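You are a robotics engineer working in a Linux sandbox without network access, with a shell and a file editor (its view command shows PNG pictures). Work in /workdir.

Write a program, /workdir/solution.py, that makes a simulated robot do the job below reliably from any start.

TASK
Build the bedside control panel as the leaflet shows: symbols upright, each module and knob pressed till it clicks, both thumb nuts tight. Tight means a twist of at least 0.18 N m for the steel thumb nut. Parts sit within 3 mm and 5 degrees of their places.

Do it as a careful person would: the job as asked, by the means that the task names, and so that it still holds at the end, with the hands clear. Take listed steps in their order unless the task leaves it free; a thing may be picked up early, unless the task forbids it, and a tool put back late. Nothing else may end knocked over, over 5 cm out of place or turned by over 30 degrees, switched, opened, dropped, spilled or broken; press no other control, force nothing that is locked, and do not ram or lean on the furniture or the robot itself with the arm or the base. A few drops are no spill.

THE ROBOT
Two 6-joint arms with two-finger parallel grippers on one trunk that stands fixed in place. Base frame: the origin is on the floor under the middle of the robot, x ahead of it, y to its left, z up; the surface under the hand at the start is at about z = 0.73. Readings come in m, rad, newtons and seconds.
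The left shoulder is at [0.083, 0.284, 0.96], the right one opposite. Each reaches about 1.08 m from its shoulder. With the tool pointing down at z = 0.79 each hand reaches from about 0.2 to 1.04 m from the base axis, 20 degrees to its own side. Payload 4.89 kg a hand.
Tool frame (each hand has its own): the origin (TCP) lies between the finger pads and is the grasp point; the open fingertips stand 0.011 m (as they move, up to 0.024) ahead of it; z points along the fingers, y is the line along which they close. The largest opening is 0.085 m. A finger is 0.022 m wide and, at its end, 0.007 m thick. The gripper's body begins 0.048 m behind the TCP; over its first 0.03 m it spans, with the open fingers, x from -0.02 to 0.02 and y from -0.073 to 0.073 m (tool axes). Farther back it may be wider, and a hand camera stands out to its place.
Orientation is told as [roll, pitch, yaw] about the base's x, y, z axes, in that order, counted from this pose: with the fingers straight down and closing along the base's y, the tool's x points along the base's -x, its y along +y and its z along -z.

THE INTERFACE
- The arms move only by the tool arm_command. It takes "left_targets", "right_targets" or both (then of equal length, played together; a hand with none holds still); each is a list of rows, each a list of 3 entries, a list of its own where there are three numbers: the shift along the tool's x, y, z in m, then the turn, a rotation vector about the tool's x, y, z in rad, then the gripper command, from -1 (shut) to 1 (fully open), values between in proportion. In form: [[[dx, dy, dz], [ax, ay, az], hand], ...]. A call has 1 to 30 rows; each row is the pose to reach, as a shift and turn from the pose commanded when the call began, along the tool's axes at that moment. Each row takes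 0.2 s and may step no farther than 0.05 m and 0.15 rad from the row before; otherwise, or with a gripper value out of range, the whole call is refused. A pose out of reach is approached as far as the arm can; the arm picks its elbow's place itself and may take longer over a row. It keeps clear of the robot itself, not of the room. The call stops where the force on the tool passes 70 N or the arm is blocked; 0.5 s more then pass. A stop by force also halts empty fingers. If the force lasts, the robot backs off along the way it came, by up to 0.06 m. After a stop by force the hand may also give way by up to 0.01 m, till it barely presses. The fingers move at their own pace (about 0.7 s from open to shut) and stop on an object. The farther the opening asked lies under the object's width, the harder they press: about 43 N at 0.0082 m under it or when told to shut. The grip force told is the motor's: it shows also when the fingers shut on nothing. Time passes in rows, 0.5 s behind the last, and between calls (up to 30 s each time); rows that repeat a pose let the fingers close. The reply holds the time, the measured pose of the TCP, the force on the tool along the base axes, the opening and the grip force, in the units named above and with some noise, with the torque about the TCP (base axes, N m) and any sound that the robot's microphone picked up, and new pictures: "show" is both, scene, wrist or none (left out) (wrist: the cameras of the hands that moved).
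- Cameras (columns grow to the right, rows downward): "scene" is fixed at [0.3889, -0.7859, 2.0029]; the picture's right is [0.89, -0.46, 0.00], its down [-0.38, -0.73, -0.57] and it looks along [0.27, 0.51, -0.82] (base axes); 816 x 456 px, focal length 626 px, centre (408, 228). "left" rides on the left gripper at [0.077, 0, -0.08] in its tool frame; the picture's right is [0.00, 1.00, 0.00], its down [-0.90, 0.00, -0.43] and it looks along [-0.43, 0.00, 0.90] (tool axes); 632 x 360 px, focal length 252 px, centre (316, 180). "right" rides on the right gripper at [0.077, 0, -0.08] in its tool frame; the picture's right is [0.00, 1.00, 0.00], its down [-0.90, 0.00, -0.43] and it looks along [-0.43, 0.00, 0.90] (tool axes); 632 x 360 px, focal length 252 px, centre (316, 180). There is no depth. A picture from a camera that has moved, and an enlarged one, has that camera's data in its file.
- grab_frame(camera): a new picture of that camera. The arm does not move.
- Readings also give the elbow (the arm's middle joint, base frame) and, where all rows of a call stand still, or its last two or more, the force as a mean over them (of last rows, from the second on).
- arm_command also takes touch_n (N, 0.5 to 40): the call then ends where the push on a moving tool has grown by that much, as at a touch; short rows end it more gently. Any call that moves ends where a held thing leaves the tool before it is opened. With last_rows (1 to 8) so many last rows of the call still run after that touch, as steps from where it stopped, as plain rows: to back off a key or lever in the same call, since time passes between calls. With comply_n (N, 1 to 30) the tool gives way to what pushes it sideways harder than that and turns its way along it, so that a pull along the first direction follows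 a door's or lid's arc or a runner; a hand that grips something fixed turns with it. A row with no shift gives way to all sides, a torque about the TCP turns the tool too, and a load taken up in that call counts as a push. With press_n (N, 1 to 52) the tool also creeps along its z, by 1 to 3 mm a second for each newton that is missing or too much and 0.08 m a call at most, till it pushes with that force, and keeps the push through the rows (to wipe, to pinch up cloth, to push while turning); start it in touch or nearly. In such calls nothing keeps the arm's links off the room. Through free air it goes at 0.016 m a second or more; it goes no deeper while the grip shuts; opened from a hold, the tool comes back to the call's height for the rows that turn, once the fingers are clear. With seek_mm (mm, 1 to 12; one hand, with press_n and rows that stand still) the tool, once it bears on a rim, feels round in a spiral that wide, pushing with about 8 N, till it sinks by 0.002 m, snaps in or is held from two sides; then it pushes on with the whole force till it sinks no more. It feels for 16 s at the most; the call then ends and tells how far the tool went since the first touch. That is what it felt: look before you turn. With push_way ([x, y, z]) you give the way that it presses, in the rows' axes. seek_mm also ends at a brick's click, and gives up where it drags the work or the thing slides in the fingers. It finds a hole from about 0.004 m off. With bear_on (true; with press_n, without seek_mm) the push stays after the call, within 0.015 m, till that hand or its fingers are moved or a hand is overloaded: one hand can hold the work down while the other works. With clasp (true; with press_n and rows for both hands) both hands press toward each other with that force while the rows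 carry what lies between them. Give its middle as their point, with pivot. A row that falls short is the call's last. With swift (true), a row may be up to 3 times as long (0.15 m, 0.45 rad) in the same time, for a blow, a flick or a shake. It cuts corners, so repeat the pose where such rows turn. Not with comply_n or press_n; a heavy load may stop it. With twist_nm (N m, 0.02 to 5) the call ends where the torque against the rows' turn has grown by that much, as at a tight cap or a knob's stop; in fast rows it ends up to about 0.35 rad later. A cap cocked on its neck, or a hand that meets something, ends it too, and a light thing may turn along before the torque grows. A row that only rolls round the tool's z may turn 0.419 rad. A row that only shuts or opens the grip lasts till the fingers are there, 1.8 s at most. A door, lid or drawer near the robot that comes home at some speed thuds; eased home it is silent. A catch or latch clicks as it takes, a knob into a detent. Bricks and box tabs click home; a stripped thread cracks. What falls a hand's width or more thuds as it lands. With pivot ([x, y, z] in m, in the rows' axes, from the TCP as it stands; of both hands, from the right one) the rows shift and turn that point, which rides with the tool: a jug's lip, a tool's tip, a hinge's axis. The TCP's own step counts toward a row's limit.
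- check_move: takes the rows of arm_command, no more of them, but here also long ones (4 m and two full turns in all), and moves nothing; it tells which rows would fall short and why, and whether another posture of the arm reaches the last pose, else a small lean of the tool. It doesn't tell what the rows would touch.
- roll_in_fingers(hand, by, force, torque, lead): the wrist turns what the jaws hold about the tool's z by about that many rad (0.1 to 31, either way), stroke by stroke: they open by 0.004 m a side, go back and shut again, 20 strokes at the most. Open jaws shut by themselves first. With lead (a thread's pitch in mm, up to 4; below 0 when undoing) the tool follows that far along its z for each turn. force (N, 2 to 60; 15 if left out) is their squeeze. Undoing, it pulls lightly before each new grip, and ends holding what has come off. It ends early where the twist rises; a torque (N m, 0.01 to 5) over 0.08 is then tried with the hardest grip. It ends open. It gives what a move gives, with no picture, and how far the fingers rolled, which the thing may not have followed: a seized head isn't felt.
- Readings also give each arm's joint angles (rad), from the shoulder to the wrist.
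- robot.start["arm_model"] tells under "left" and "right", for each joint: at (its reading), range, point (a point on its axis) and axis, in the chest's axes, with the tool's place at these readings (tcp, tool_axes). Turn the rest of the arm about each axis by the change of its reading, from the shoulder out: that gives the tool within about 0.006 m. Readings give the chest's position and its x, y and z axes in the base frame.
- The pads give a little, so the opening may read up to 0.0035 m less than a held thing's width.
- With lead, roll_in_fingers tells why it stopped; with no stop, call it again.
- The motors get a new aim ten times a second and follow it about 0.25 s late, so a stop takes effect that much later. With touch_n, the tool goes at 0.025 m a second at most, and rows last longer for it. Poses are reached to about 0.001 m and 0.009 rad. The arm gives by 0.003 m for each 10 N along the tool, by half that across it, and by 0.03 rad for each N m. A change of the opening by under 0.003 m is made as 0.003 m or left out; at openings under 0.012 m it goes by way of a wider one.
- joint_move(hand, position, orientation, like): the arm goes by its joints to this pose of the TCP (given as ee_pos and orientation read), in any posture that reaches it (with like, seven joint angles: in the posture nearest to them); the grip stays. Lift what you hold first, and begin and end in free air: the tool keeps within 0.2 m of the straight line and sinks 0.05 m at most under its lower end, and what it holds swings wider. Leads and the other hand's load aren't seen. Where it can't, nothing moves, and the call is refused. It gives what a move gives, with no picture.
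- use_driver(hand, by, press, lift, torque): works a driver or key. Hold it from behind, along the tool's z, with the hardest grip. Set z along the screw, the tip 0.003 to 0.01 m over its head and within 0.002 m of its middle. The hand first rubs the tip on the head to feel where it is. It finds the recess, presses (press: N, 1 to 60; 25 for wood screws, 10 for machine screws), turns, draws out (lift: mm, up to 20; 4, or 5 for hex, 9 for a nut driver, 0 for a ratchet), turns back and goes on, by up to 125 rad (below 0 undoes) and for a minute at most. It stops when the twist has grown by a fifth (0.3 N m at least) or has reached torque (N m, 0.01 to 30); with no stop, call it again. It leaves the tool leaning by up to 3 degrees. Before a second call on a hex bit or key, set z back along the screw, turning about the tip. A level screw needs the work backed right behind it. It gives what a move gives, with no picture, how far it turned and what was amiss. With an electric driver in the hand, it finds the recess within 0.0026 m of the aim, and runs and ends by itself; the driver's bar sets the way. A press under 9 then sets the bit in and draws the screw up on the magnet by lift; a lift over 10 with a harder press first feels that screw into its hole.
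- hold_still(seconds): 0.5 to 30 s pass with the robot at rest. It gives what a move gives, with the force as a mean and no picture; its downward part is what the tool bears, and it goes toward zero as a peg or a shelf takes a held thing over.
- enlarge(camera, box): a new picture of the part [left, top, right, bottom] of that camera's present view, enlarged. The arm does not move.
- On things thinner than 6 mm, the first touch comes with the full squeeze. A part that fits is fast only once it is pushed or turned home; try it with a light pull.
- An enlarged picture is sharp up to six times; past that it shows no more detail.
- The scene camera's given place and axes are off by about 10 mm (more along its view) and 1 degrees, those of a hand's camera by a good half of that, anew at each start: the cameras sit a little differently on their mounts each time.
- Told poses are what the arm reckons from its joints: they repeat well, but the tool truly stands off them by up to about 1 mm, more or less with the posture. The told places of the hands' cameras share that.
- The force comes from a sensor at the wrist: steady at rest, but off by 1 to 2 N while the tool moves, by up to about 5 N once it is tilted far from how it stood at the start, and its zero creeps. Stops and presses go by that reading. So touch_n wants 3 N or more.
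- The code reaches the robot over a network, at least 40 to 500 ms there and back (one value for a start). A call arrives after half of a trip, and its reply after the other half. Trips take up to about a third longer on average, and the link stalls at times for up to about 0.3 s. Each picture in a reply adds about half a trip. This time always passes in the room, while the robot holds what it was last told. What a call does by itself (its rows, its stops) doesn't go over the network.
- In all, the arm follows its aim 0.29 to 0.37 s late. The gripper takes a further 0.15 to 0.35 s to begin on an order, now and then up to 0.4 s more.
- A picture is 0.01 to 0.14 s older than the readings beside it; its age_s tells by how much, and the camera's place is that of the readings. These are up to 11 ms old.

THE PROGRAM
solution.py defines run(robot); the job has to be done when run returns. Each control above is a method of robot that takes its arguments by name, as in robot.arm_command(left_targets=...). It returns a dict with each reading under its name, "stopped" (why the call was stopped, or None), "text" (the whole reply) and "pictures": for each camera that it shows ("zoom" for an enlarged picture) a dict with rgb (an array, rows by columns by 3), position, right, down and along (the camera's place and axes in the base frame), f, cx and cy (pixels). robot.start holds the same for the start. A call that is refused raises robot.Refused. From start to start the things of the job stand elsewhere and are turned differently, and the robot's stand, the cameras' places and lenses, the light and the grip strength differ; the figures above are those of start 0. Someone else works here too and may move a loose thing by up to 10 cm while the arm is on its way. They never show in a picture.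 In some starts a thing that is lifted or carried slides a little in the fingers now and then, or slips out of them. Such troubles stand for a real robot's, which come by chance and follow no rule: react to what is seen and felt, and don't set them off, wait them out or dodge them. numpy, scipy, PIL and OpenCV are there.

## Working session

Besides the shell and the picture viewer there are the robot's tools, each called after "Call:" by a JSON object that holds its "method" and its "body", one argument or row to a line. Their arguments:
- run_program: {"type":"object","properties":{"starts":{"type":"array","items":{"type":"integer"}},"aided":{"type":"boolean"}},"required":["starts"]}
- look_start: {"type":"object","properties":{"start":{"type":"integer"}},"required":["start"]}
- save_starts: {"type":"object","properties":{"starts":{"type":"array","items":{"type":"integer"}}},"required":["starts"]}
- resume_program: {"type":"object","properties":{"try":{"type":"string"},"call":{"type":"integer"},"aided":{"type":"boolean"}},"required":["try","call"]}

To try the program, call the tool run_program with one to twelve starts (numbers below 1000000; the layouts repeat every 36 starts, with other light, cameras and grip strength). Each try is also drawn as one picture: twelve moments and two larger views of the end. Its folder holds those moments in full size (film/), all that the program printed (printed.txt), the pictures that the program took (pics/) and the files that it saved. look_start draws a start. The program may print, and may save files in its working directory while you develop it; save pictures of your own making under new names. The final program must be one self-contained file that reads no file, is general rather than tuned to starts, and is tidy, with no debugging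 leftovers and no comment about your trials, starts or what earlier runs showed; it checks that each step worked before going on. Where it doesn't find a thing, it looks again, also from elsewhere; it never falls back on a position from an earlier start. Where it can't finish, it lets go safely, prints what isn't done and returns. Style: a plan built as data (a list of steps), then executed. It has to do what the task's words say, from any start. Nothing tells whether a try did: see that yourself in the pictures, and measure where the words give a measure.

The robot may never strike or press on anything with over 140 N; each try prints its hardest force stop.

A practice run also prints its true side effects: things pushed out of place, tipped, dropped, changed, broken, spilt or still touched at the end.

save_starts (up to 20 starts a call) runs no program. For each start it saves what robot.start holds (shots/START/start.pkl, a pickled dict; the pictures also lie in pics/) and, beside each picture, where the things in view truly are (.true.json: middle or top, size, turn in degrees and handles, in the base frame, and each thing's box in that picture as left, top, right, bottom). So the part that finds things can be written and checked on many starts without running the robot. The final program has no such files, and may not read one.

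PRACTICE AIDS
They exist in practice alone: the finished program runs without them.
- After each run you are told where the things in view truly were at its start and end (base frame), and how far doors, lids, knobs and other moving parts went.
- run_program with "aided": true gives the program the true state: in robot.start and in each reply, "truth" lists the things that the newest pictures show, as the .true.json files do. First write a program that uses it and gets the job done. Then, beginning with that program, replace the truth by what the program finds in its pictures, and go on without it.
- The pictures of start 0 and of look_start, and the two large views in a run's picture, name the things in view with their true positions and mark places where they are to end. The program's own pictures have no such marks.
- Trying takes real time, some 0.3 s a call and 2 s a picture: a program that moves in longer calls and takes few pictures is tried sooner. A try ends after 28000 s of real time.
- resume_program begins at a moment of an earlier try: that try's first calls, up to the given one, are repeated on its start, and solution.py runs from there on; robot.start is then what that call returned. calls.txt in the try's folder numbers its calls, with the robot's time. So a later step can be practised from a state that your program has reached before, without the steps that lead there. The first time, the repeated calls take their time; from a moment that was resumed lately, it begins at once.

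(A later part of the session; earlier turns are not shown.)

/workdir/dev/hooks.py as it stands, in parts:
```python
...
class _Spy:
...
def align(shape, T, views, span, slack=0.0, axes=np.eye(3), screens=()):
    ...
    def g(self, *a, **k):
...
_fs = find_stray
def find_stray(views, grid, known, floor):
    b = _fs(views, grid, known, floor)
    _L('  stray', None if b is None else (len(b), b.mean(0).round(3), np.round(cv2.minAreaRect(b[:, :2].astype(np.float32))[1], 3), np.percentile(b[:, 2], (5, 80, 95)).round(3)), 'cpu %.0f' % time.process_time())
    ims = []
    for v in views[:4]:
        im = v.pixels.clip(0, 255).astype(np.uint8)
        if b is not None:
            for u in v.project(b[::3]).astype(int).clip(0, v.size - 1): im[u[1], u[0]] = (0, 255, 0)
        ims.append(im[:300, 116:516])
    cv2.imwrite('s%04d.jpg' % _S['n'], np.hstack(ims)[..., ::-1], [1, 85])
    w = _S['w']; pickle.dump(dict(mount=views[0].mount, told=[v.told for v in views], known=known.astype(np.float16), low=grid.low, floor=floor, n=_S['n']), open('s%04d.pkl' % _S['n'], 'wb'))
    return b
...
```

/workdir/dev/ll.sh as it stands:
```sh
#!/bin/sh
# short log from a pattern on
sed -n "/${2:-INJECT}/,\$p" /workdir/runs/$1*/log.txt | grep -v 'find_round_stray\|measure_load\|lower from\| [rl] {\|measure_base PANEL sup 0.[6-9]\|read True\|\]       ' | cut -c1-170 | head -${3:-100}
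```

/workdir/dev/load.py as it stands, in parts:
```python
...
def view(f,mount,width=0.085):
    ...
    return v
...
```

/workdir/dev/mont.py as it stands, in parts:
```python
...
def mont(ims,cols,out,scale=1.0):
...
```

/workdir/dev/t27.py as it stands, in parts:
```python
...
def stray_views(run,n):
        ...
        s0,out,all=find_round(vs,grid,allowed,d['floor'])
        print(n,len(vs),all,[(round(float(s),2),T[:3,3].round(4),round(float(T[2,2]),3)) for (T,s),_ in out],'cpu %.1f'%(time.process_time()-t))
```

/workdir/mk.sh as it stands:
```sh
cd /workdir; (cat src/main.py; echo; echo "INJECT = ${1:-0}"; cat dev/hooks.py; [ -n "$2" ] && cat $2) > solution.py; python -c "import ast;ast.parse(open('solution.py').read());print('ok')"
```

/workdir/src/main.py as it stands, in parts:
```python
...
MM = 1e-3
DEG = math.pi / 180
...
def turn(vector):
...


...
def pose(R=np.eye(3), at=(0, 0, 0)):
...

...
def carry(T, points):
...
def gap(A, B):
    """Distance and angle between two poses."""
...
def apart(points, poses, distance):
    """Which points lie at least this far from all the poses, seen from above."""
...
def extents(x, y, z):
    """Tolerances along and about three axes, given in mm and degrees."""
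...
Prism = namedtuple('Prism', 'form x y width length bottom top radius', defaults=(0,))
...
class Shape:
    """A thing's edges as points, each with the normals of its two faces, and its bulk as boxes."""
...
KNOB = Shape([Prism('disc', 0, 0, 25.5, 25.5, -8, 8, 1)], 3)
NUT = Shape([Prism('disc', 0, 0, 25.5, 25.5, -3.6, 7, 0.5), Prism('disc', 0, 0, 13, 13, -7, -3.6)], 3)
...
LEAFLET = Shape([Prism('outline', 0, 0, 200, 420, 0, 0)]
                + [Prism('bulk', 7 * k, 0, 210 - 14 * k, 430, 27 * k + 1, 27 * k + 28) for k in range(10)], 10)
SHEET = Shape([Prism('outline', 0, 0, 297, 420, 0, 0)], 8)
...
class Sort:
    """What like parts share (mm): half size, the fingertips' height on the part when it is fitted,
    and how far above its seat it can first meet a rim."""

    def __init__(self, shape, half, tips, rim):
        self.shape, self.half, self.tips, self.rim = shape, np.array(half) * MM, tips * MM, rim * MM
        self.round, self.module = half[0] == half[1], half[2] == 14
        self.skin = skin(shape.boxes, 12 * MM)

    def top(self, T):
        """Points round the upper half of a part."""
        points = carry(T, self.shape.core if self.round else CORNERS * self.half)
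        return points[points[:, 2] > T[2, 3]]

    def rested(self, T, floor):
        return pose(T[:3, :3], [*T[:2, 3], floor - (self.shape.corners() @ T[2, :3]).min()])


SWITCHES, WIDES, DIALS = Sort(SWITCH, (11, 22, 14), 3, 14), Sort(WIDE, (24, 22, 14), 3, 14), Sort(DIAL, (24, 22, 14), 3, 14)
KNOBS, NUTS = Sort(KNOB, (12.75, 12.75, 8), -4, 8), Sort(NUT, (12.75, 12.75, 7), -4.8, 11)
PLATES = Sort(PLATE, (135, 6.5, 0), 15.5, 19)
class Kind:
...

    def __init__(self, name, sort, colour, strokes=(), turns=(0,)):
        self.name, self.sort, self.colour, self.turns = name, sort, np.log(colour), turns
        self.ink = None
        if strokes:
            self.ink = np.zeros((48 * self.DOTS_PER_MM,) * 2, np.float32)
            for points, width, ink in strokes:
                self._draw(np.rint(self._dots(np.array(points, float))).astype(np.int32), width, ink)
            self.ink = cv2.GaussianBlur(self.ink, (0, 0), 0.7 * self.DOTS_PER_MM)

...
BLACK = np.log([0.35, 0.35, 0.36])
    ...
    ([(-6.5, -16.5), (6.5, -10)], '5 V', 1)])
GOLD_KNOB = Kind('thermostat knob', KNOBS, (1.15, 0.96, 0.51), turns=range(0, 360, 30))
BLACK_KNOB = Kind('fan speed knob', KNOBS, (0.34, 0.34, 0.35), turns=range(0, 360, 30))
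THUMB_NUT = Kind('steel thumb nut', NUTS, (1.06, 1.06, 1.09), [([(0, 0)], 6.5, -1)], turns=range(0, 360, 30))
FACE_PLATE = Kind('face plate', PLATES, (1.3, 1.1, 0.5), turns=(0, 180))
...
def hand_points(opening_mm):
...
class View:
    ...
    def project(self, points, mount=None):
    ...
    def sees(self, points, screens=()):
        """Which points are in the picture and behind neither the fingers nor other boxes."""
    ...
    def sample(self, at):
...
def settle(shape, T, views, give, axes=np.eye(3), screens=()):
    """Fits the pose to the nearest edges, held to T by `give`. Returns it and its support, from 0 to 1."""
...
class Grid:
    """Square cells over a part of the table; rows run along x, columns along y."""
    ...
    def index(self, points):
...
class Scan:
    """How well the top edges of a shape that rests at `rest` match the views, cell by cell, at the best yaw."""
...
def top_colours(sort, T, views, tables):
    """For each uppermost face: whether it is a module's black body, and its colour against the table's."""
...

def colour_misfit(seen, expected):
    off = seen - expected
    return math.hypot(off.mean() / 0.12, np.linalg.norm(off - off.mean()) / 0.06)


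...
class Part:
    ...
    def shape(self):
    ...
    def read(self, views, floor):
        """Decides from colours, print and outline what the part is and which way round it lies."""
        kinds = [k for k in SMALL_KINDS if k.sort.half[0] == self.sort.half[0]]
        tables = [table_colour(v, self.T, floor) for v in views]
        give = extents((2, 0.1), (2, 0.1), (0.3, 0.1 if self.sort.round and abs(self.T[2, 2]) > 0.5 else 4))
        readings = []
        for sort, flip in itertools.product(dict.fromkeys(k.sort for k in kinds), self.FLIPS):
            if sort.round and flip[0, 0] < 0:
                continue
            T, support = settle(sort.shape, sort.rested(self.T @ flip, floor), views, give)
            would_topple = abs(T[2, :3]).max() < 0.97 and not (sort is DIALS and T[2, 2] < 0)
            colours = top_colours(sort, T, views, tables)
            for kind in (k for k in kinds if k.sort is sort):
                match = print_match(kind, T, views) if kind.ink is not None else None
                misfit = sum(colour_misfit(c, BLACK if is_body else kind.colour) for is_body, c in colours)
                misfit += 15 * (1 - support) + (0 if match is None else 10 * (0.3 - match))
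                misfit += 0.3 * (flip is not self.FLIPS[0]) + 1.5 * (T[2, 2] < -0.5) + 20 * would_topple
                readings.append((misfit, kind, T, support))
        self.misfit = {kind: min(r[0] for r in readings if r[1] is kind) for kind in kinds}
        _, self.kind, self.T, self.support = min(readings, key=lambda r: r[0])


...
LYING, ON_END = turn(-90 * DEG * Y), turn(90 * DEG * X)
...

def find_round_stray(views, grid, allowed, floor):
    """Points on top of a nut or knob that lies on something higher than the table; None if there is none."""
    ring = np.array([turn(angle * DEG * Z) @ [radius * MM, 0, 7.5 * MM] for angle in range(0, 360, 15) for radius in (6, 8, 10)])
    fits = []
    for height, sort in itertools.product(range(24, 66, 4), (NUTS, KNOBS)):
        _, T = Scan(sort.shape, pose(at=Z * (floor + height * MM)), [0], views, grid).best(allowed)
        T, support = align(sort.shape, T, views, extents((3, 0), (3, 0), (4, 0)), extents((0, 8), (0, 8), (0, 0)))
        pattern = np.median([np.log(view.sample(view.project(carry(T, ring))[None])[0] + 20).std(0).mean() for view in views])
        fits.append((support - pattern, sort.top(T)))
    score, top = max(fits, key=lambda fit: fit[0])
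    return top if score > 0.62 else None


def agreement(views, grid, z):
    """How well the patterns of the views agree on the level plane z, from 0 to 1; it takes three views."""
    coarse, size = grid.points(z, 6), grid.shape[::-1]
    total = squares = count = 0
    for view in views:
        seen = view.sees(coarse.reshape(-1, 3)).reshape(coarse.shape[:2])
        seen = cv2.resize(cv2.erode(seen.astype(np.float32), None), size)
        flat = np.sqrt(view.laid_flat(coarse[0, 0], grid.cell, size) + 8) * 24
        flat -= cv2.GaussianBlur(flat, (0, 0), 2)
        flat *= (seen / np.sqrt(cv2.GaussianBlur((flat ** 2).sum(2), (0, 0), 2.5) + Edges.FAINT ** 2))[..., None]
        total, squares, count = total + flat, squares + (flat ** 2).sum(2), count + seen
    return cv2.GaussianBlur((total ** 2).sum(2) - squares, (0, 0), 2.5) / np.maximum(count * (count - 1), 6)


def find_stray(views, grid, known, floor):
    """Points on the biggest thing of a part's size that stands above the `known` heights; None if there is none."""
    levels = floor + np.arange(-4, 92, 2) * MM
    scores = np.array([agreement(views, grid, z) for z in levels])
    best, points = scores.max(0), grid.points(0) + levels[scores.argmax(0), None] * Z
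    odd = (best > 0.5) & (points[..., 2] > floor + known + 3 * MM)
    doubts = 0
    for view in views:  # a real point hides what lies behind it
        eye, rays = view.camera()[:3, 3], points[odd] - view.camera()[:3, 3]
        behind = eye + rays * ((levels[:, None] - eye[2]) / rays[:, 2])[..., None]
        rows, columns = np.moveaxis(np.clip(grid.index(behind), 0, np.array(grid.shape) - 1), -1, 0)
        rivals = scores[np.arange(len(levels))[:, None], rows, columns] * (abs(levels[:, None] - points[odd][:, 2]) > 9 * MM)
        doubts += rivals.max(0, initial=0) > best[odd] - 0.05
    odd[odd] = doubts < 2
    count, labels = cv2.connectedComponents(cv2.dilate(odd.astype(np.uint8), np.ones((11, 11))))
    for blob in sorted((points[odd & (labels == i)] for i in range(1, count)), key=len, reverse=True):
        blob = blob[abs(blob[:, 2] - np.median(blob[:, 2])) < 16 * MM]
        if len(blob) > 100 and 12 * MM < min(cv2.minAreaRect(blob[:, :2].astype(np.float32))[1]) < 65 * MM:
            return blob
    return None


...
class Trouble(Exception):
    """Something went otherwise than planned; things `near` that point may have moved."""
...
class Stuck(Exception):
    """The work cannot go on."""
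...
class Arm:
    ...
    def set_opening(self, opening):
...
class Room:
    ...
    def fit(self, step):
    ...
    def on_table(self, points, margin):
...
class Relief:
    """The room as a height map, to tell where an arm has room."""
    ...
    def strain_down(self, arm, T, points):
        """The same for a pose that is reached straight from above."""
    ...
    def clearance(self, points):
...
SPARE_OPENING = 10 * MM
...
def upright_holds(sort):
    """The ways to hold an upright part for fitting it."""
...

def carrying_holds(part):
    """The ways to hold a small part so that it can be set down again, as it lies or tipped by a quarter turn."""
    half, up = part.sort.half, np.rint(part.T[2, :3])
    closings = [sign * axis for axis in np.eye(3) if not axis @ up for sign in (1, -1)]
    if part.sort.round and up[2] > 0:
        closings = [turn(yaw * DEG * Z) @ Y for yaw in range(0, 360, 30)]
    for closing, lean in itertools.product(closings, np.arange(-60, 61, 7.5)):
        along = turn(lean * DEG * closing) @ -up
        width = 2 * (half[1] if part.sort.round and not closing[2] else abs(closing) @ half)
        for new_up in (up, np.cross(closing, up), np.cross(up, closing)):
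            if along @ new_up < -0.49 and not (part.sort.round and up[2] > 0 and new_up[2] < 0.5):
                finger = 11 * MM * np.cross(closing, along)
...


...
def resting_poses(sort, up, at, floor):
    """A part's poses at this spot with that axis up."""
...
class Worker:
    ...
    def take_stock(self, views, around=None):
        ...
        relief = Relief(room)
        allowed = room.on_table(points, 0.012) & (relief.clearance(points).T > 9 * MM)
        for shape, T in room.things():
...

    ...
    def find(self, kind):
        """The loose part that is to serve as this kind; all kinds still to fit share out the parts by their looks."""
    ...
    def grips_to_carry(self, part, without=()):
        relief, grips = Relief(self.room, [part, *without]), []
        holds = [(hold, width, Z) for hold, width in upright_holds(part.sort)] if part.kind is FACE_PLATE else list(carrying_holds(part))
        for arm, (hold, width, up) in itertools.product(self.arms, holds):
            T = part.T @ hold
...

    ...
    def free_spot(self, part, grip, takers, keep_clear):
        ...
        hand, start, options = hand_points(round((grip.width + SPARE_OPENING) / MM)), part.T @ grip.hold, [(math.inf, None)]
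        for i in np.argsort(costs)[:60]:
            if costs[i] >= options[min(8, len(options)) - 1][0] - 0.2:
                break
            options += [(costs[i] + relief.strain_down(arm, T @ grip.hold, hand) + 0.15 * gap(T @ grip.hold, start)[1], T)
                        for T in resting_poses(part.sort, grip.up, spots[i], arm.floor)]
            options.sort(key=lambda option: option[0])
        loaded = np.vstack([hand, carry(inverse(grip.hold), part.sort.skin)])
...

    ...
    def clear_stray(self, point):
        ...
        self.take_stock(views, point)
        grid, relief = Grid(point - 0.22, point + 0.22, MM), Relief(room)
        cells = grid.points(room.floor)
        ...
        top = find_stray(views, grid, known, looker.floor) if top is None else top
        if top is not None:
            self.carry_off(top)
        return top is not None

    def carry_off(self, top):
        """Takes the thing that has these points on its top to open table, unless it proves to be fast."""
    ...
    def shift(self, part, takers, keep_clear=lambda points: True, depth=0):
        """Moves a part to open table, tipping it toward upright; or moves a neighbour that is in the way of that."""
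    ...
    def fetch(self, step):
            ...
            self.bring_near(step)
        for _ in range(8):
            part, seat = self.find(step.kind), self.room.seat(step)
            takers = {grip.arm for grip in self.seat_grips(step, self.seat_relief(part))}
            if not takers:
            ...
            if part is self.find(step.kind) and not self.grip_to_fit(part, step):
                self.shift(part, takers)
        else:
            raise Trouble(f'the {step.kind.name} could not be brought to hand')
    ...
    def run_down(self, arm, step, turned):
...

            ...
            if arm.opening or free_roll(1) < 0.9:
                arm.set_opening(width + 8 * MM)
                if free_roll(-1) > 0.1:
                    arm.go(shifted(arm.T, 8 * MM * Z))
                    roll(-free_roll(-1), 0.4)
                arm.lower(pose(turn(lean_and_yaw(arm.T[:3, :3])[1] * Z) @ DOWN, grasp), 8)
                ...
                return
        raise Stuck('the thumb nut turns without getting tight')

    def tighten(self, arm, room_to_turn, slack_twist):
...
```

```bash
cd /workdir; dev/ll.sh 032_start119 'INJECT drop fan speed knob' 24; ls runs/032_start119/s1[1-4]*.jpg | head -4; echo; sed -n '/INJECT drop thermostat knob/,$p' runs/032_start125/log.txt | grep -v 'lower from\| [rl] {' | cut -c1-170 | head -30
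```

```text
[1050 2483] INJECT drop fan speed knob [0.104 0.001 0.07 ]
[1052 2486] TROUBLE the fan speed knob slipped out of the fingers (0.7806 -0.1232 0.8276) 
[1060 2502] stock 0 cpu 387
[1063 2506]    sits KNOB sup 0.30 d [ 1.3 -0.4 -0.5] w [-0.1  0.1  0. ] (0.8162 -0.0943 0.7800)
[1073 2523] stock 0 cpu 388
[1073 2523]   round stray None
[1073 2523]   stray None cpu 394
[1099 2564] stock 0 cpu 422
[1110 2612] stock 0 cpu 423
[1110 2612]   round stray None
[1110 2612]   stray None cpu 429
[1123 2650] stock 0 cpu 430
[1123 2650]   round stray None
[1123 2650]   stray None cpu 436
[1123 2650] TROUBLE the fan speed knob is not to be seen None 
[1126 2659]    sits KNOB sup 0.35 d [-1.  -0.9  2. ] w [-0.   0.1 -0. ] (0.8138 -0.0949 0.7821)
[1136 2676] stock 0 cpu 437
[1136 2676]   round stray None
[1136 2676]   stray None cpu 443
[1162 2716] stock 0 cpu 480
[1173 2767] stock 0 cpu 481
[1173 2767]   round stray None
[1173 2767]   stray None cpu 487
[1184 2795] stock 0 cpu 488
runs/032_start119/s1110.jpg
runs/032_start119/s1123.jpg
runs/032_start119/s1136.jpg
runs/032_start119/s1173.jpg

[841 2109] INJECT drop thermostat knob [-0.042  0.064  0.069]
[843 2112] TROUBLE the thermostat knob slipped out of the fingers (0.7943 -0.0170 0.8267) 
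[850 2125] stock 1 cpu 325
[852 2131]    measure_base PANEL sup 0.75 d [-0.7 -0.3  0.7] w [0.  0.  0.1] (0.7305 -0.0603 0.7293)
[853 2131]    sits KNOB sup 0.24 d [ 3.4  1.6 -3.3] w [ 0. -0.  0.] (0.7671 0.0181 0.7777)
[864 2154] stock 1 cpu 327
[864 2154]       fan speed knob (0.5864 0.0231 0.7368) up[0 0 1] sup 0.98 [3.5, 15.3]
[864 2154]   round stray None
[864 2154]   stray None cpu 333
[890 2196] stock 2 cpu 383
[890 2196]       fan speed knob (0.5868 0.0230 0.7370) up[0 0 1] sup 0.98 [3.5, 15.3]
[890 2196]       thermostat module (1.1575 0.4604 0.7511) up[ 0  0 -1] sup 0.55 [13.6, 13.6]
[901 2247] stock 2 cpu 385
[901 2247]   round stray None
[901 2247]   stray None cpu 391
[913 2281] stock 2 cpu 393
[913 2281]       fan speed knob (0.5868 0.0230 0.7370) up[0 0 1] sup 0.98 [3.5, 15.3]
[913 2281]   round stray None
[913 2281]   stray None cpu 399
[913 2281] TROUBLE the thermostat knob is not to be seen None 
[915 2290]    measure_base PANEL sup 0.77 d [-0.3  0.   0.7] w [-0.   0.   0.2] (0.7302 -0.0603 0.7293)
[916 2290]    sits KNOB sup 0.30 d [ 0.8 -2.2  2. ] w [-0.   0.1 -0. ] (0.7639 0.0145 0.7830)
[928 2322] stock 2 cpu 400
[928 2322]       fan speed knob (0.5868 0.0230 0.7370) up[0 0 1] sup 0.98 [3.5, 15.3]
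[928 2322]   round stray None
[928 2322]   stray None cpu 406
[954 2366] stock 1 cpu 445
[954 2366]       fan speed knob (0.5866 0.0227 0.7372) up[0 0 1] sup 0.98 [3.5, 15.3]
[965 2418] stock 1 cpu 447
[965 2418]   round stray None
```

```bash
cd /workdir; python - <<'E'
import cv2,numpy as np,glob
a=cv2.imread('runs/032_start119/s1073.jpg'); b=cv2.imread('runs/032_start125/s0864.jpg')
fs=[sorted(glob.glob('runs/032_start121/f%04d_*.jpg'%n))[0] for n in (867,869,871,897)]
c=np.hstack([cv2.resize(cv2.imread(f)[105:255,216:416],(400,300)) for f in fs])
cv2.imwrite('v/m.png',np.vstack([a,b,c]))
E
sed -n '/\[91[0-9] /,$p' runs/032_start121/log.txt | grep -v 'measure_load\|lower from\| [rl] {.*twist\| [rl] {}\|measure_base PANEL sup 0.[6-9]\|inspect' | cut -c1-210 | head -30
```

```text
[911 2053]    read False fan speed knob (0.4753 0.1224 0.7365) up[0 0 1] sup 0.50 [10.0, 10.3]
[911 2053] TROUBLE the steel thumb nut could not be brought to hand None 
[914 2056]    sits NUT sup 0.16 d [-0.2 -0.7  0.8] w [ 0.1 -0.   0. ] (0.7075 -0.1724 0.7743)
[926 2086] stock 3 cpu 289
[926 2086]   round stray None
[926 2086]   stray None cpu 296
[929 2104]    read True steel thumb nut (0.4736 0.1244 0.7360) up[0 0 1] sup 0.83 [4.5, 18.5]
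[930 2109]     l {'touch_n': 6} [0.4735, 0.1244, 0.7554] F [-0.1, 0.8, -0.4] Tz 0.03 w 0.0353   
[932 2112]   picked steel thumb nut left cost 1.7 hold z [-0. -0. -1.] y [0. 1. 0.] up [0. 0. 1.]
[936 2118]     l {'touch_n': 6} [0.7046, -0.17, 0.8092] F [0.1, 0.3, -1.0] Tz 0.02 w 0.0245   
[937 2120]     l {'touch_n': 4} [0.7056, -0.17, 0.7943] F [0.9, 0.5, -0.4] Tz 0.02 w 0.0245   
[942 2132]     l {'touch_n': 8} [0.7087, -0.1716, 0.7966] F [0.4, 1.1, 0.1] Tz 0.01 w 0.0331   
[948 2147]     l {'touch_n': 8} [0.7079, -0.1717, 0.7971] F [0.5, 0.8, -0.4] Tz 0.03 w 0.0336   
[949 2149] TROUBLE the thumb nut is not between the fingers (0.7079 -0.1722 0.7999) 
[957 2162] stock 2 cpu 298
[961 2170]    sits NUT sup 0.88 d [ 1.5 -0.  -7.7] w [ 0.  -0.1 -0. ] (0.7088 -0.1722 0.7660)
[965 2179]     r {'touch_n': 8} [0.7075, -0.1722, 0.7961] F [-0.1, 0.5, -0.8] Tz 0.0 w 0.0329   
[972 2199]     r {'touch_n': 8} [0.7074, -0.1728, 0.7963] F [-0.4, -0.1, -0.2] Tz 0.0 w 0.0331   
[979 2218]     r {'touch_n': 8} [0.7072, -0.1722, 0.7966] F [-0.1, 0.2, -0.9] Tz 0.0 w 0.0331   
[986 2239]     r {'touch_n': 8} [0.7067, -0.172, 0.7964] F [-0.1, 0.6, 0.1] Tz 0.02 w 0.0341   
[993 2259]     r {'touch_n': 8} [0.7073, -0.1724, 0.7965] F [-0.5, -0.3, -0.5] Tz 0.01 w 0.0331   
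[1000 2279]     r {'touch_n': 8} [0.7079, -0.172, 0.7959] F [0.4, -0.1, 0.1] Tz 0.02 w 0.0331   
[1007 2299]     r {'touch_n': 8} [0.7074, -0.1726, 0.7964] F [-0.3, 0.6, -0.7] Tz 0.0 w 0.0331   
[1014 2319]     r {'touch_n': 8} [0.7077, -0.1716, 0.7963] F [-0.1, 0.4, 0.0] Tz 0.01 w 0.0331   
[1021 2339]     r {'touch_n': 8} [0.7073, -0.1718, 0.7963] F [0.0, 0.4, 0.6] Tz 0.0 w 0.0331   
[1028 2359]     r {'touch_n': 8} [0.7069, -0.1715, 0.7961] F [-0.3, 0.5, -0.6] Tz 0.0 w 0.0331   
[1035 2379]     r {'touch_n': 8} [0.7073, -0.172, 0.7963] F [-0.3, 0.4, 0.1] Tz 0.01 w 0.0331   
[1042 2398]     r {'touch_n': 8} [0.7077, -0.1718, 0.7965] F [-0.3, 0.0, 0.1] Tz -0.01 w 0.0331   
[1049 2418]     r {'touch_n': 8} [0.7074, -0.1723, 0.7962] F [-0.8, 0.6, 0.2] Tz 0.0 w 0.0331   
[1051 2427] TROUBLE the work ends None 
```

View /workdir/v/m.png

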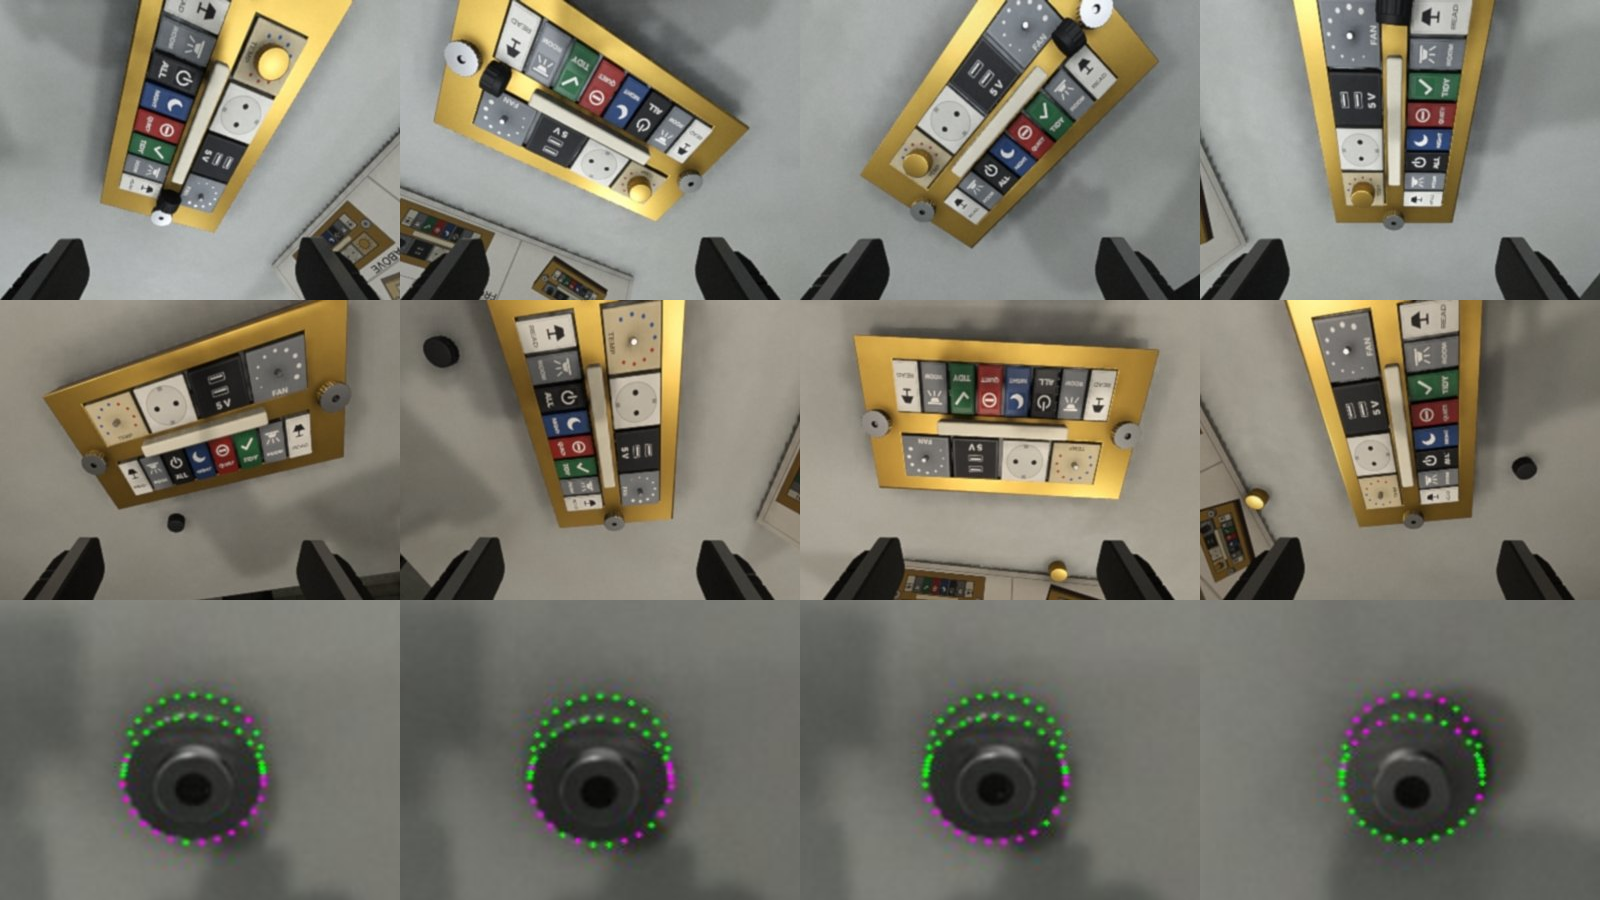

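```bash
cd /workdir/dev; cat > t29.py <<'E'
from t27 import *
ims=[]
for run,ns,at in (('032_start119',(1073,1110,1123),(.783,-.11,.777)),('032_start125',(864,913),(.941,.032,.738))):
    for n in ns:
        vs,d=stray_views(run,n)
        for v in vs:
            u=v.project(np.array(at)).astype(int)
            if v.sees(np.array([at]))[0]:
                im=np.pad(v.pixels,((40,40),(40,40),(0,0)))[u[1]+10:u[1]+70,u[0]+10:u[0]+70]
                ims.append(cv2.resize((255*(im/255)**.6).astype(np.uint8),None,fx=3,fy=3,interpolation=cv2.INTER_CUBIC))
mont(ims[:21],7,'/workdir/v/m.png',1)
E
export OMP_NUM_THREADS=1 OPENBLAS_NUM_THREADS=1; timeout 550 python t29.py
```

```text
(no output)
```

View /workdir/v/m.png

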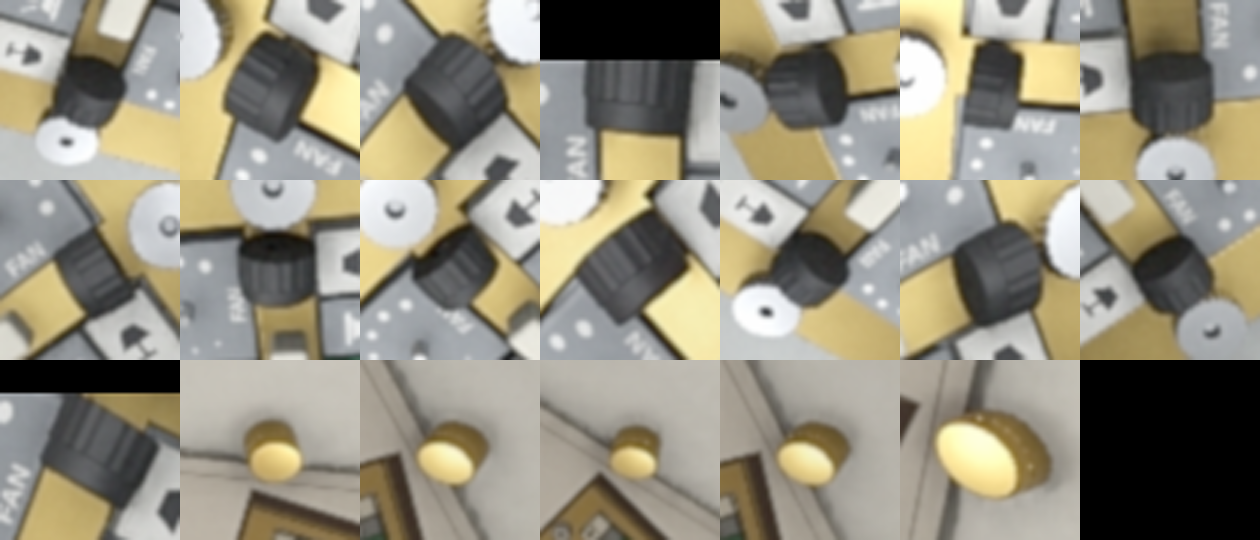

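```bash
cd /workdir/dev; cat > t30.py <<'E'
from t27 import *
import inspect as I, main
src=I.getsource(main.find_stray).replace("    count, labels =","    return odd,points,best\n    count, labels =").replace('def find_stray','def oddmap')
exec(src)
for run,ns,at in (('032_start119',(1073,1110,1123,1136,1173),(.783,-.11,.777)),):
    for n in ns:
        vs,d=stray_views(run,n); grid=Grid(d['low'],d['low']+.44,MM); known=d['known'].astype(float); grid.shape=known.shape
        odd,points,best=oddmap(vs,grid,known,d['floor'])
        count, labels = cv2.connectedComponents(cv2.dilate(odd.astype(np.uint8), np.ones((11, 11))))
        blobs=sorted((points[odd & (labels == i)] for i in range(1, count)), key=len, reverse=True)
        print(n,[(len(b),b.mean(0).round(3).tolist()) for b in blobs[:4]])
        # rectangle scan
        t=time.process_time(); RECT=Shape([Prism('box',0,0,16,25,0,4)],3); g=Grid(d['low']+.05,d['low']+.39,1.8*MM)
        allowed=cv2.resize(((known>.007)&(known<.08))[50:390,50:390].astype(np.uint8),g.shape[::-1])
        out=[]
        for h in (40,46,52):
            s0,T=Scan(RECT,pose(at=Z*(d['floor']+h*MM)),range(0,180,10),vs,g).best(allowed)
            T2,s=align(KNOB,pose(T[:3,:3]@LYING,T[:3,3]),vs,extents((4,0),(4,0),(6,15)))
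            out.append((round(float(s0),2),round(float(s),2),T2[:3,3].round(3).tolist()))
        print('   ',out,'cpu %.1f'%(time.process_time()-t))
E
export OMP_NUM_THREADS=1 OPENBLAS_NUM_THREADS=1; timeout 550 python t30.py
```

```text
1073 [(63, [0.792, -0.11, 0.78])]
    [(0.63, 0.61, [0.732, -0.005, 0.763]), (0.54, 0.57, [0.748, -0.102, 0.769]), (0.47, 0.9, [0.782, -0.111, 0.776])] cpu 0.5
1110 [(45, [0.794, -0.107, 0.778]), (24, [0.771, -0.104, 0.776])]
    [(0.63, 0.75, [0.748, -0.082, 0.769]), (0.51, 0.61, [0.751, -0.009, 0.776]), (0.5, 0.87, [0.782, -0.11, 0.775])] cpu 0.5
1123 [(39, [0.794, -0.108, 0.778]), (20, [0.721, -0.046, 0.798]), (17, [0.835, 0.051, 0.796]), (10, [0.709, -0.091, 0.772])]
    [(0.64, 0.58, [0.734, 0.071, 0.762]), (0.53, 0.47, [0.758, 0.069, 0.772]), (0.49, 0.95, [0.782, -0.111, 0.776])] cpu 0.5
1136 [(107, [0.789, -0.114, 0.783])]
    [(0.62, 0.68, [0.731, 0.049, 0.762]), (0.5, 0.71, [0.748, -0.08, 0.769]), (0.5, 0.91, [0.782, -0.11, 0.776])] cpu 0.5
1173 [(48, [0.794, -0.107, 0.777]), (20, [0.772, -0.105, 0.776])]
    [(0.61, 0.66, [0.733, -0.107, 0.762]), (0.49, 0.88, [0.782, -0.11, 0.775]), (0.46, 0.63, [0.762, 0.033, 0.777])] cpu 0.5
```

```bash
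cd /workdir; python - <<'E'
p='src/main.py'
s=open(p).read()
def rep(old,new,n=1):
    global s
    assert s.count(old)==n,(s.count(old),old)
    s=s.replace(old,new)
# (e) leaflet
rep("[Prism('bulk', 7 * k, 0, 210 - 14 * k, 430, 27 * k + 1, 27 * k + 28) for k in range(10)]",
    "[Prism('bulk', 2 + 3.3 * k, 0, 206 - 6.6 * k, 430, 13 * k - 3, 13 * k + 10) for k in range(21)]")
rep("(relief.clearance(points).T > 9 * MM)","(relief.clearance(points).T > 6 * MM)")
# (c) undersides
rep('''    """What like parts share (mm): half size, the fingertips' height on the part when it is fitted,
    and how far above its seat it can first meet a rim."""

    def __init__(self, shape, half, tips, rim):
        self.shape, self.half, self.tips, self.rim = shape, np.array(half) * MM, tips * MM, rim * MM
''','''    """What like parts share (mm): half size, the fingertips' height on the part when it is fitted,
    how far above its seat it can first meet a rim, and the edges that give away a round part's underside."""

    def __init__(self, shape, half, tips, rim, underside=None):
        self.shape, self.half, self.tips, self.rim = shape, np.array(half) * MM, tips * MM, rim * MM
        self.underside = underside and Shape([underside], 1.5)
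''')
rep("KNOBS, NUTS = Sort(KNOB, (12.75, 12.75, 8), -4, 8), Sort(NUT, (12.75, 12.75, 7), -4.8, 11)",
    "KNOBS = Sort(KNOB, (12.75, 12.75, 8), -4, 8, Prism('pit', 0, 0, 5.5, 5.5, 0, 8))\nNUTS = Sort(NUT, (12.75, 12.75, 7), -4.8, 11, Prism('pit', 0, 0, 13, 13, 0, 7))")
rep('''    def __init__(self, name, sort, colour, strokes=(), turns=(0,)):
        self.name, self.sort, self.colour, self.turns = name, sort, np.log(colour), turns
''','''    def __init__(self, name, sort, colour, strokes=(), turns=(0,), shiny=False):
        self.name, self.sort, self.colour, self.turns, self.shiny = name, sort, np.log(colour), turns, shiny
''')
rep("(1.15, 0.96, 0.51), turns=range(0, 360, 30))","(1.15, 0.96, 0.51), turns=range(0, 360, 30), shiny=True)")
rep("[([(0, 0)], 6.5, -1)], turns=range(0, 360, 30))","[([(0, 0)], 6.5, -1)], turns=range(0, 360, 30), shiny=True)")
rep('''def colour_misfit(seen, expected):
    off = seen - expected
    return math.hypot(off.mean() / 0.12, np.linalg.norm(off - off.mean()) / 0.06)
''','''def colour_misfit(seen, expected, shiny):
    off = seen - expected
    return math.hypot(off.mean() / (0.25 if shiny else 0.12), np.linalg.norm(off - off.mean()) / 0.06)
''')
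rep("colour_misfit(c, BLACK if is_body else kind.colour) for","colour_misfit(c, BLACK if is_body else kind.colour, kind.shiny) for")
rep('''            colours = top_colours(sort, T, views, tables)
''','''            doubt = 0.3 * (flip is not self.FLIPS[0]) + 1.5 * (T[2, 2] < -0.5) + 20 * would_topple
            if sort.round and T[2, 2] < -0.5:
                doubt += 15 * (0.4 - settle(sort.underside, T @ self.FLIPS[2], views, give / 4)[1])
            colours = top_colours(sort, T, views, tables)
''')
rep('''                misfit += 0.3 * (flip is not self.FLIPS[0]) + 1.5 * (T[2, 2] < -0.5) + 20 * would_topple
                readings.append((misfit, kind, T, support))
''','''                readings.append((misfit + doubt, kind, T, support))
''')
# (d) on-rim strays
a=s.index("def find_round_stray"); b=s.index("def agreement(")
s=s[:a]+'''def find_round_stray(views, grid, allowed, floor):
    """Points on top of a nut or knob that lies, flat or on its rim, on something higher than the table; or None."""
    ring = np.array([turn(angle * DEG * Z) @ [radius * MM, 0, 7.5 * MM] for angle in range(0, 360, 15) for radius in (6, 8, 10)])
    fits = []
    for height, sort in itertools.product(range(24, 66, 4), (NUTS, KNOBS)):
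        rest, disc = pose(at=Z * (floor + height * MM)), sort.shape.prisms[0]
        _, T = Scan(sort.shape, rest, [0], views, grid).best(allowed)
        T, support = align(sort.shape, T, views, extents((3, 0), (3, 0), (4, 0)), extents((0, 8), (0, 8), (0, 0)))
        pattern = np.median([np.log(view.sample(view.project(carry(T, ring))[None])[0] + 20).std(0).mean() for view in views])
        fits.append((support - pattern, sort.top(T)))
        profile = Shape([Prism('box', 0, 0, disc.top - disc.bottom, disc.width, 0, 4)], 3)
        _, T = Scan(profile, rest, range(0, 180, 10), views, grid).best(allowed)
        T, support = align(sort.shape, T @ pose(LYING), views, extents((4, 0), (4, 0), (6, 15)))
        fits.append((support - 0.2, sort.top(T)))
    score, top = max(fits, key=lambda fit: fit[0])
    return top if score > 0.62 else None


'''+s[b:]
a=s.index("        grid, relief = Grid(point - 0.22, point + 0.22, MM), Relief(room)"); b=s.index("        if top is not None:\n            self.carry_off(top)")
s=s[:a]+'''        relief, coarse, fine = Relief(room), Grid(point - 0.19, point + 0.19, 1.6 * MM), Grid(point - 0.22, point + 0.22, MM)

        def known(grid):
            cells = grid.points(room.floor)
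            return np.where(room.on_table(cells, 0) & ~apart(cells, [pose(at=point)], 0.17), relief.ample[relief.cells(cells)].T, 1)

        fitted = [room.seat(step) for step in room.fitted if step.kind.sort.round]
        on_things = (known(coarse) > 0.007) & (known(coarse) < 0.08) & apart(coarse.points(0), fitted, 0.015)
        top = find_round_stray(views, coarse, on_things, looker.floor)
        if top is None:
            top = find_stray(views, fine, known(fine), looker.floor)
'''+s[b:]
# (a) look-ahead
rep('''        for i in np.argsort(costs)[:60]:
            if costs[i] >= options[min(8, len(options)) - 1][0] - 0.2:
                break
            options += [(costs[i] + relief.strain_down(arm, T @ grip.hold, hand) + 0.15 * gap(T @ grip.hold, start)[1], T)
                        for T in resting_poses(part.sort, grip.up, spots[i], arm.floor)]
''','''        tipping = [(hold, hand_points(round((width + SPARE_OPENING) / MM))) for hold, width, up in carrying_holds(part.sort, grip.up)
                   if up[2] > grip.up[2] + 0.5 and abs(hold[:3, 2] @ (up - grip.up)) < 0.01]

        def strain(T):
            """That of setting the part down at T, and of taking it up from there if it has yet to be tipped."""
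            now = relief.strain_down(arm, T @ grip.hold, hand) + 0.15 * gap(T @ grip.hold, start)[1]
            later = (relief.strain_down(a, T @ hold, points) for a in self.arms for hold, points in tipping)
            return now + min(min(later, default=0), 8) if now < math.inf else now

        for i in np.argsort(costs)[:60]:
            if costs[i] >= options[min(8, len(options)) - 1][0] - 0.2:
                break
            options += [(costs[i] + strain(T), T) for T in resting_poses(part.sort, grip.up, spots[i], arm.floor)]
''')
rep('''def carrying_holds(part):
    """The ways to hold a small part so that it can be set down again, as it lies or tipped by a quarter turn."""
    half, up = part.sort.half, np.rint(part.T[2, :3])
    closings = [sign * axis for axis in np.eye(3) if not axis @ up for sign in (1, -1)]
    if part.sort.round and up[2] > 0:
''','''def carrying_holds(sort, up):
    """The ways to hold a small part that has this axis up, so that it can be set down as it lies or tipped by a quarter turn."""
    half = sort.half
    closings = [sign * axis for axis in np.eye(3) if not axis @ up for sign in (1, -1)]
    if sort.round and up[2] > 0:
''')
rep("width = 2 * (half[1] if part.sort.round and not closing[2]","width = 2 * (half[1] if sort.round and not closing[2]")
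rep("not (part.sort.round and up[2] > 0 and new_up[2] < 0.5)","not (sort.round and up[2] > 0 and new_up[2] < 0.5)")
rep('''        holds = [(hold, width, Z) for hold, width in upright_holds(part.sort)] if part.kind is FACE_PLATE else list(carrying_holds(part))
''','''        holds = list(carrying_holds(part.sort, np.rint(part.T[2, :3])))
        if part.kind is FACE_PLATE:
            holds = [(hold, width, Z) for hold, width in upright_holds(part.sort)]
''')
# (b)
rep('''        for _ in range(8):
            part, seat = self.find(step.kind), self.room.seat(step)
''','''        earlier = []
        for _ in range(8):
            part, seat = self.find(step.kind), self.room.seat(step)
''')
rep('''                self.shift(part, takers)
''','''                earlier.append(part.T)
                self.shift(part, takers, lambda points: apart(points, earlier[:-1], 0.08))
''')
# (f)
rep('''        raise Stuck('the thumb nut turns without getting tight')
''','''        arm.set_opening(width + 8 * MM)
        self.carry_off(NUTS.top(self.room.seat(step)))
        raise Trouble('the thumb nut turned without getting tight')
''')
open(p,'w').write(s)
E
cat dev/rooms.py; sed -n '/def free_spot/,/# ---- handling/p' src/main.py
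```

```text
from sv import *
KN={k.name:k for k in (*SMALL_KINDS,FACE_PLATE)}
def stocked(run):
    w,views,_=prepared(run); c='/workdir/dev/stock_%s.pkl'%run
    if not os.path.exists(c):
        w.take_stock(views); pickle.dump([(p.kind.name,p.T) for p in w.room.loose],open(c,'wb'))
    w.room.loose=[Part(KN[k],T) for k,T in pickle.load(open(c,'rb'))]
    return w
RUNS=sorted(os.path.basename(d) for a in ('021*','022*','023*') for d in glob.glob('/workdir/runs/'+a))
def mk(run):
    cv2.setNumThreads(1)
    try: stocked(run)
    except Exception as e: return run,repr(e)
    return run,'ok'
if __name__=='__main__':
    with Pool(2) as P:
        for o in P.imap(mk,RUNS): print(o,flush=True)
    def free_spot(self, part, grip, takers, keep_clear):
        """A pose on open table in which the grip can leave the part for one of `takers` to pick up; or None."""
        room, arm = self.room, grip.arm
        relief = Relief(room, [part])
        spots = Grid((0.3, -0.55), (1.0, 0.5), 0.025).points(room.floor).reshape(-1, 3)
        spots = spots[room.on_table(spots, 0.07) & keep_clear(spots)]
        room_around = relief.clearance(spots) - np.linalg.norm(part.sort.half[:2]) * (1.15 if part.kind is FACE_PLATE else 1)
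        reach = {a: abs(np.linalg.norm(spots[:, :2] - a.root[:2], axis=1) - 0.62) for a in self.arms}
        awkward = np.min([reach[a] + 0.05 * (a is not arm) for a in takers], 0)
        costs = (30 * np.maximum(0, 0.08 - room_around) + 10 * np.maximum(0, awkward - 0.17) + 10 * np.maximum(0, reach[arm] - 0.2)
                 + np.linalg.norm(spots - room.base[:3, 3], axis=1) + 0.5 * np.linalg.norm(spots - arm.T[:3, 3], axis=1)
                 + 0.3 * ~room.on_table(spots, 0.15))
        costs[(room_around < 0.02) | (np.min([reach[a] for a in takers], 0) > 0.26)] = math.inf
        hand, start, options = hand_points(round((grip.width + SPARE_OPENING) / MM)), part.T @ grip.hold, [(math.inf, None)]
        tipping = [(hold, hand_points(round((width + SPARE_OPENING) / MM))) for hold, width, up in carrying_holds(part.sort, grip.up)
                   if up[2] > grip.up[2] + 0.5 and abs(hold[:3, 2] @ (up - grip.up)) < 0.01]

        def strain(T):
            """That of setting the part down at T, and of taking it up from there if it has yet to be tipped."""
            now = relief.strain_down(arm, T @ grip.hold, hand) + 0.15 * gap(T @ grip.hold, start)[1]
            later = (relief.strain_down(a, T @ hold, points) for a in self.arms for hold, points in tipping)
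            return now + min(min(later, default=0), 8) if now < math.inf else now

        for i in np.argsort(costs)[:60]:
            if costs[i] >= options[min(8, len(options)) - 1][0] - 0.2:
                break
            options += [(costs[i] + strain(T), T) for T in resting_poses(part.sort, grip.up, spots[i], arm.floor)]
            options.sort(key=lambda option: option[0])
        loaded = np.vstack([hand, carry(inverse(grip.hold), part.sort.skin)])
        return next((T for cost, T in options[:8] if cost < math.inf
                     and relief.route(arm, arm.aloft(start, loaded), arm.aloft(T @ grip.hold, loaded), loaded)), None)

    # ---- handling
```

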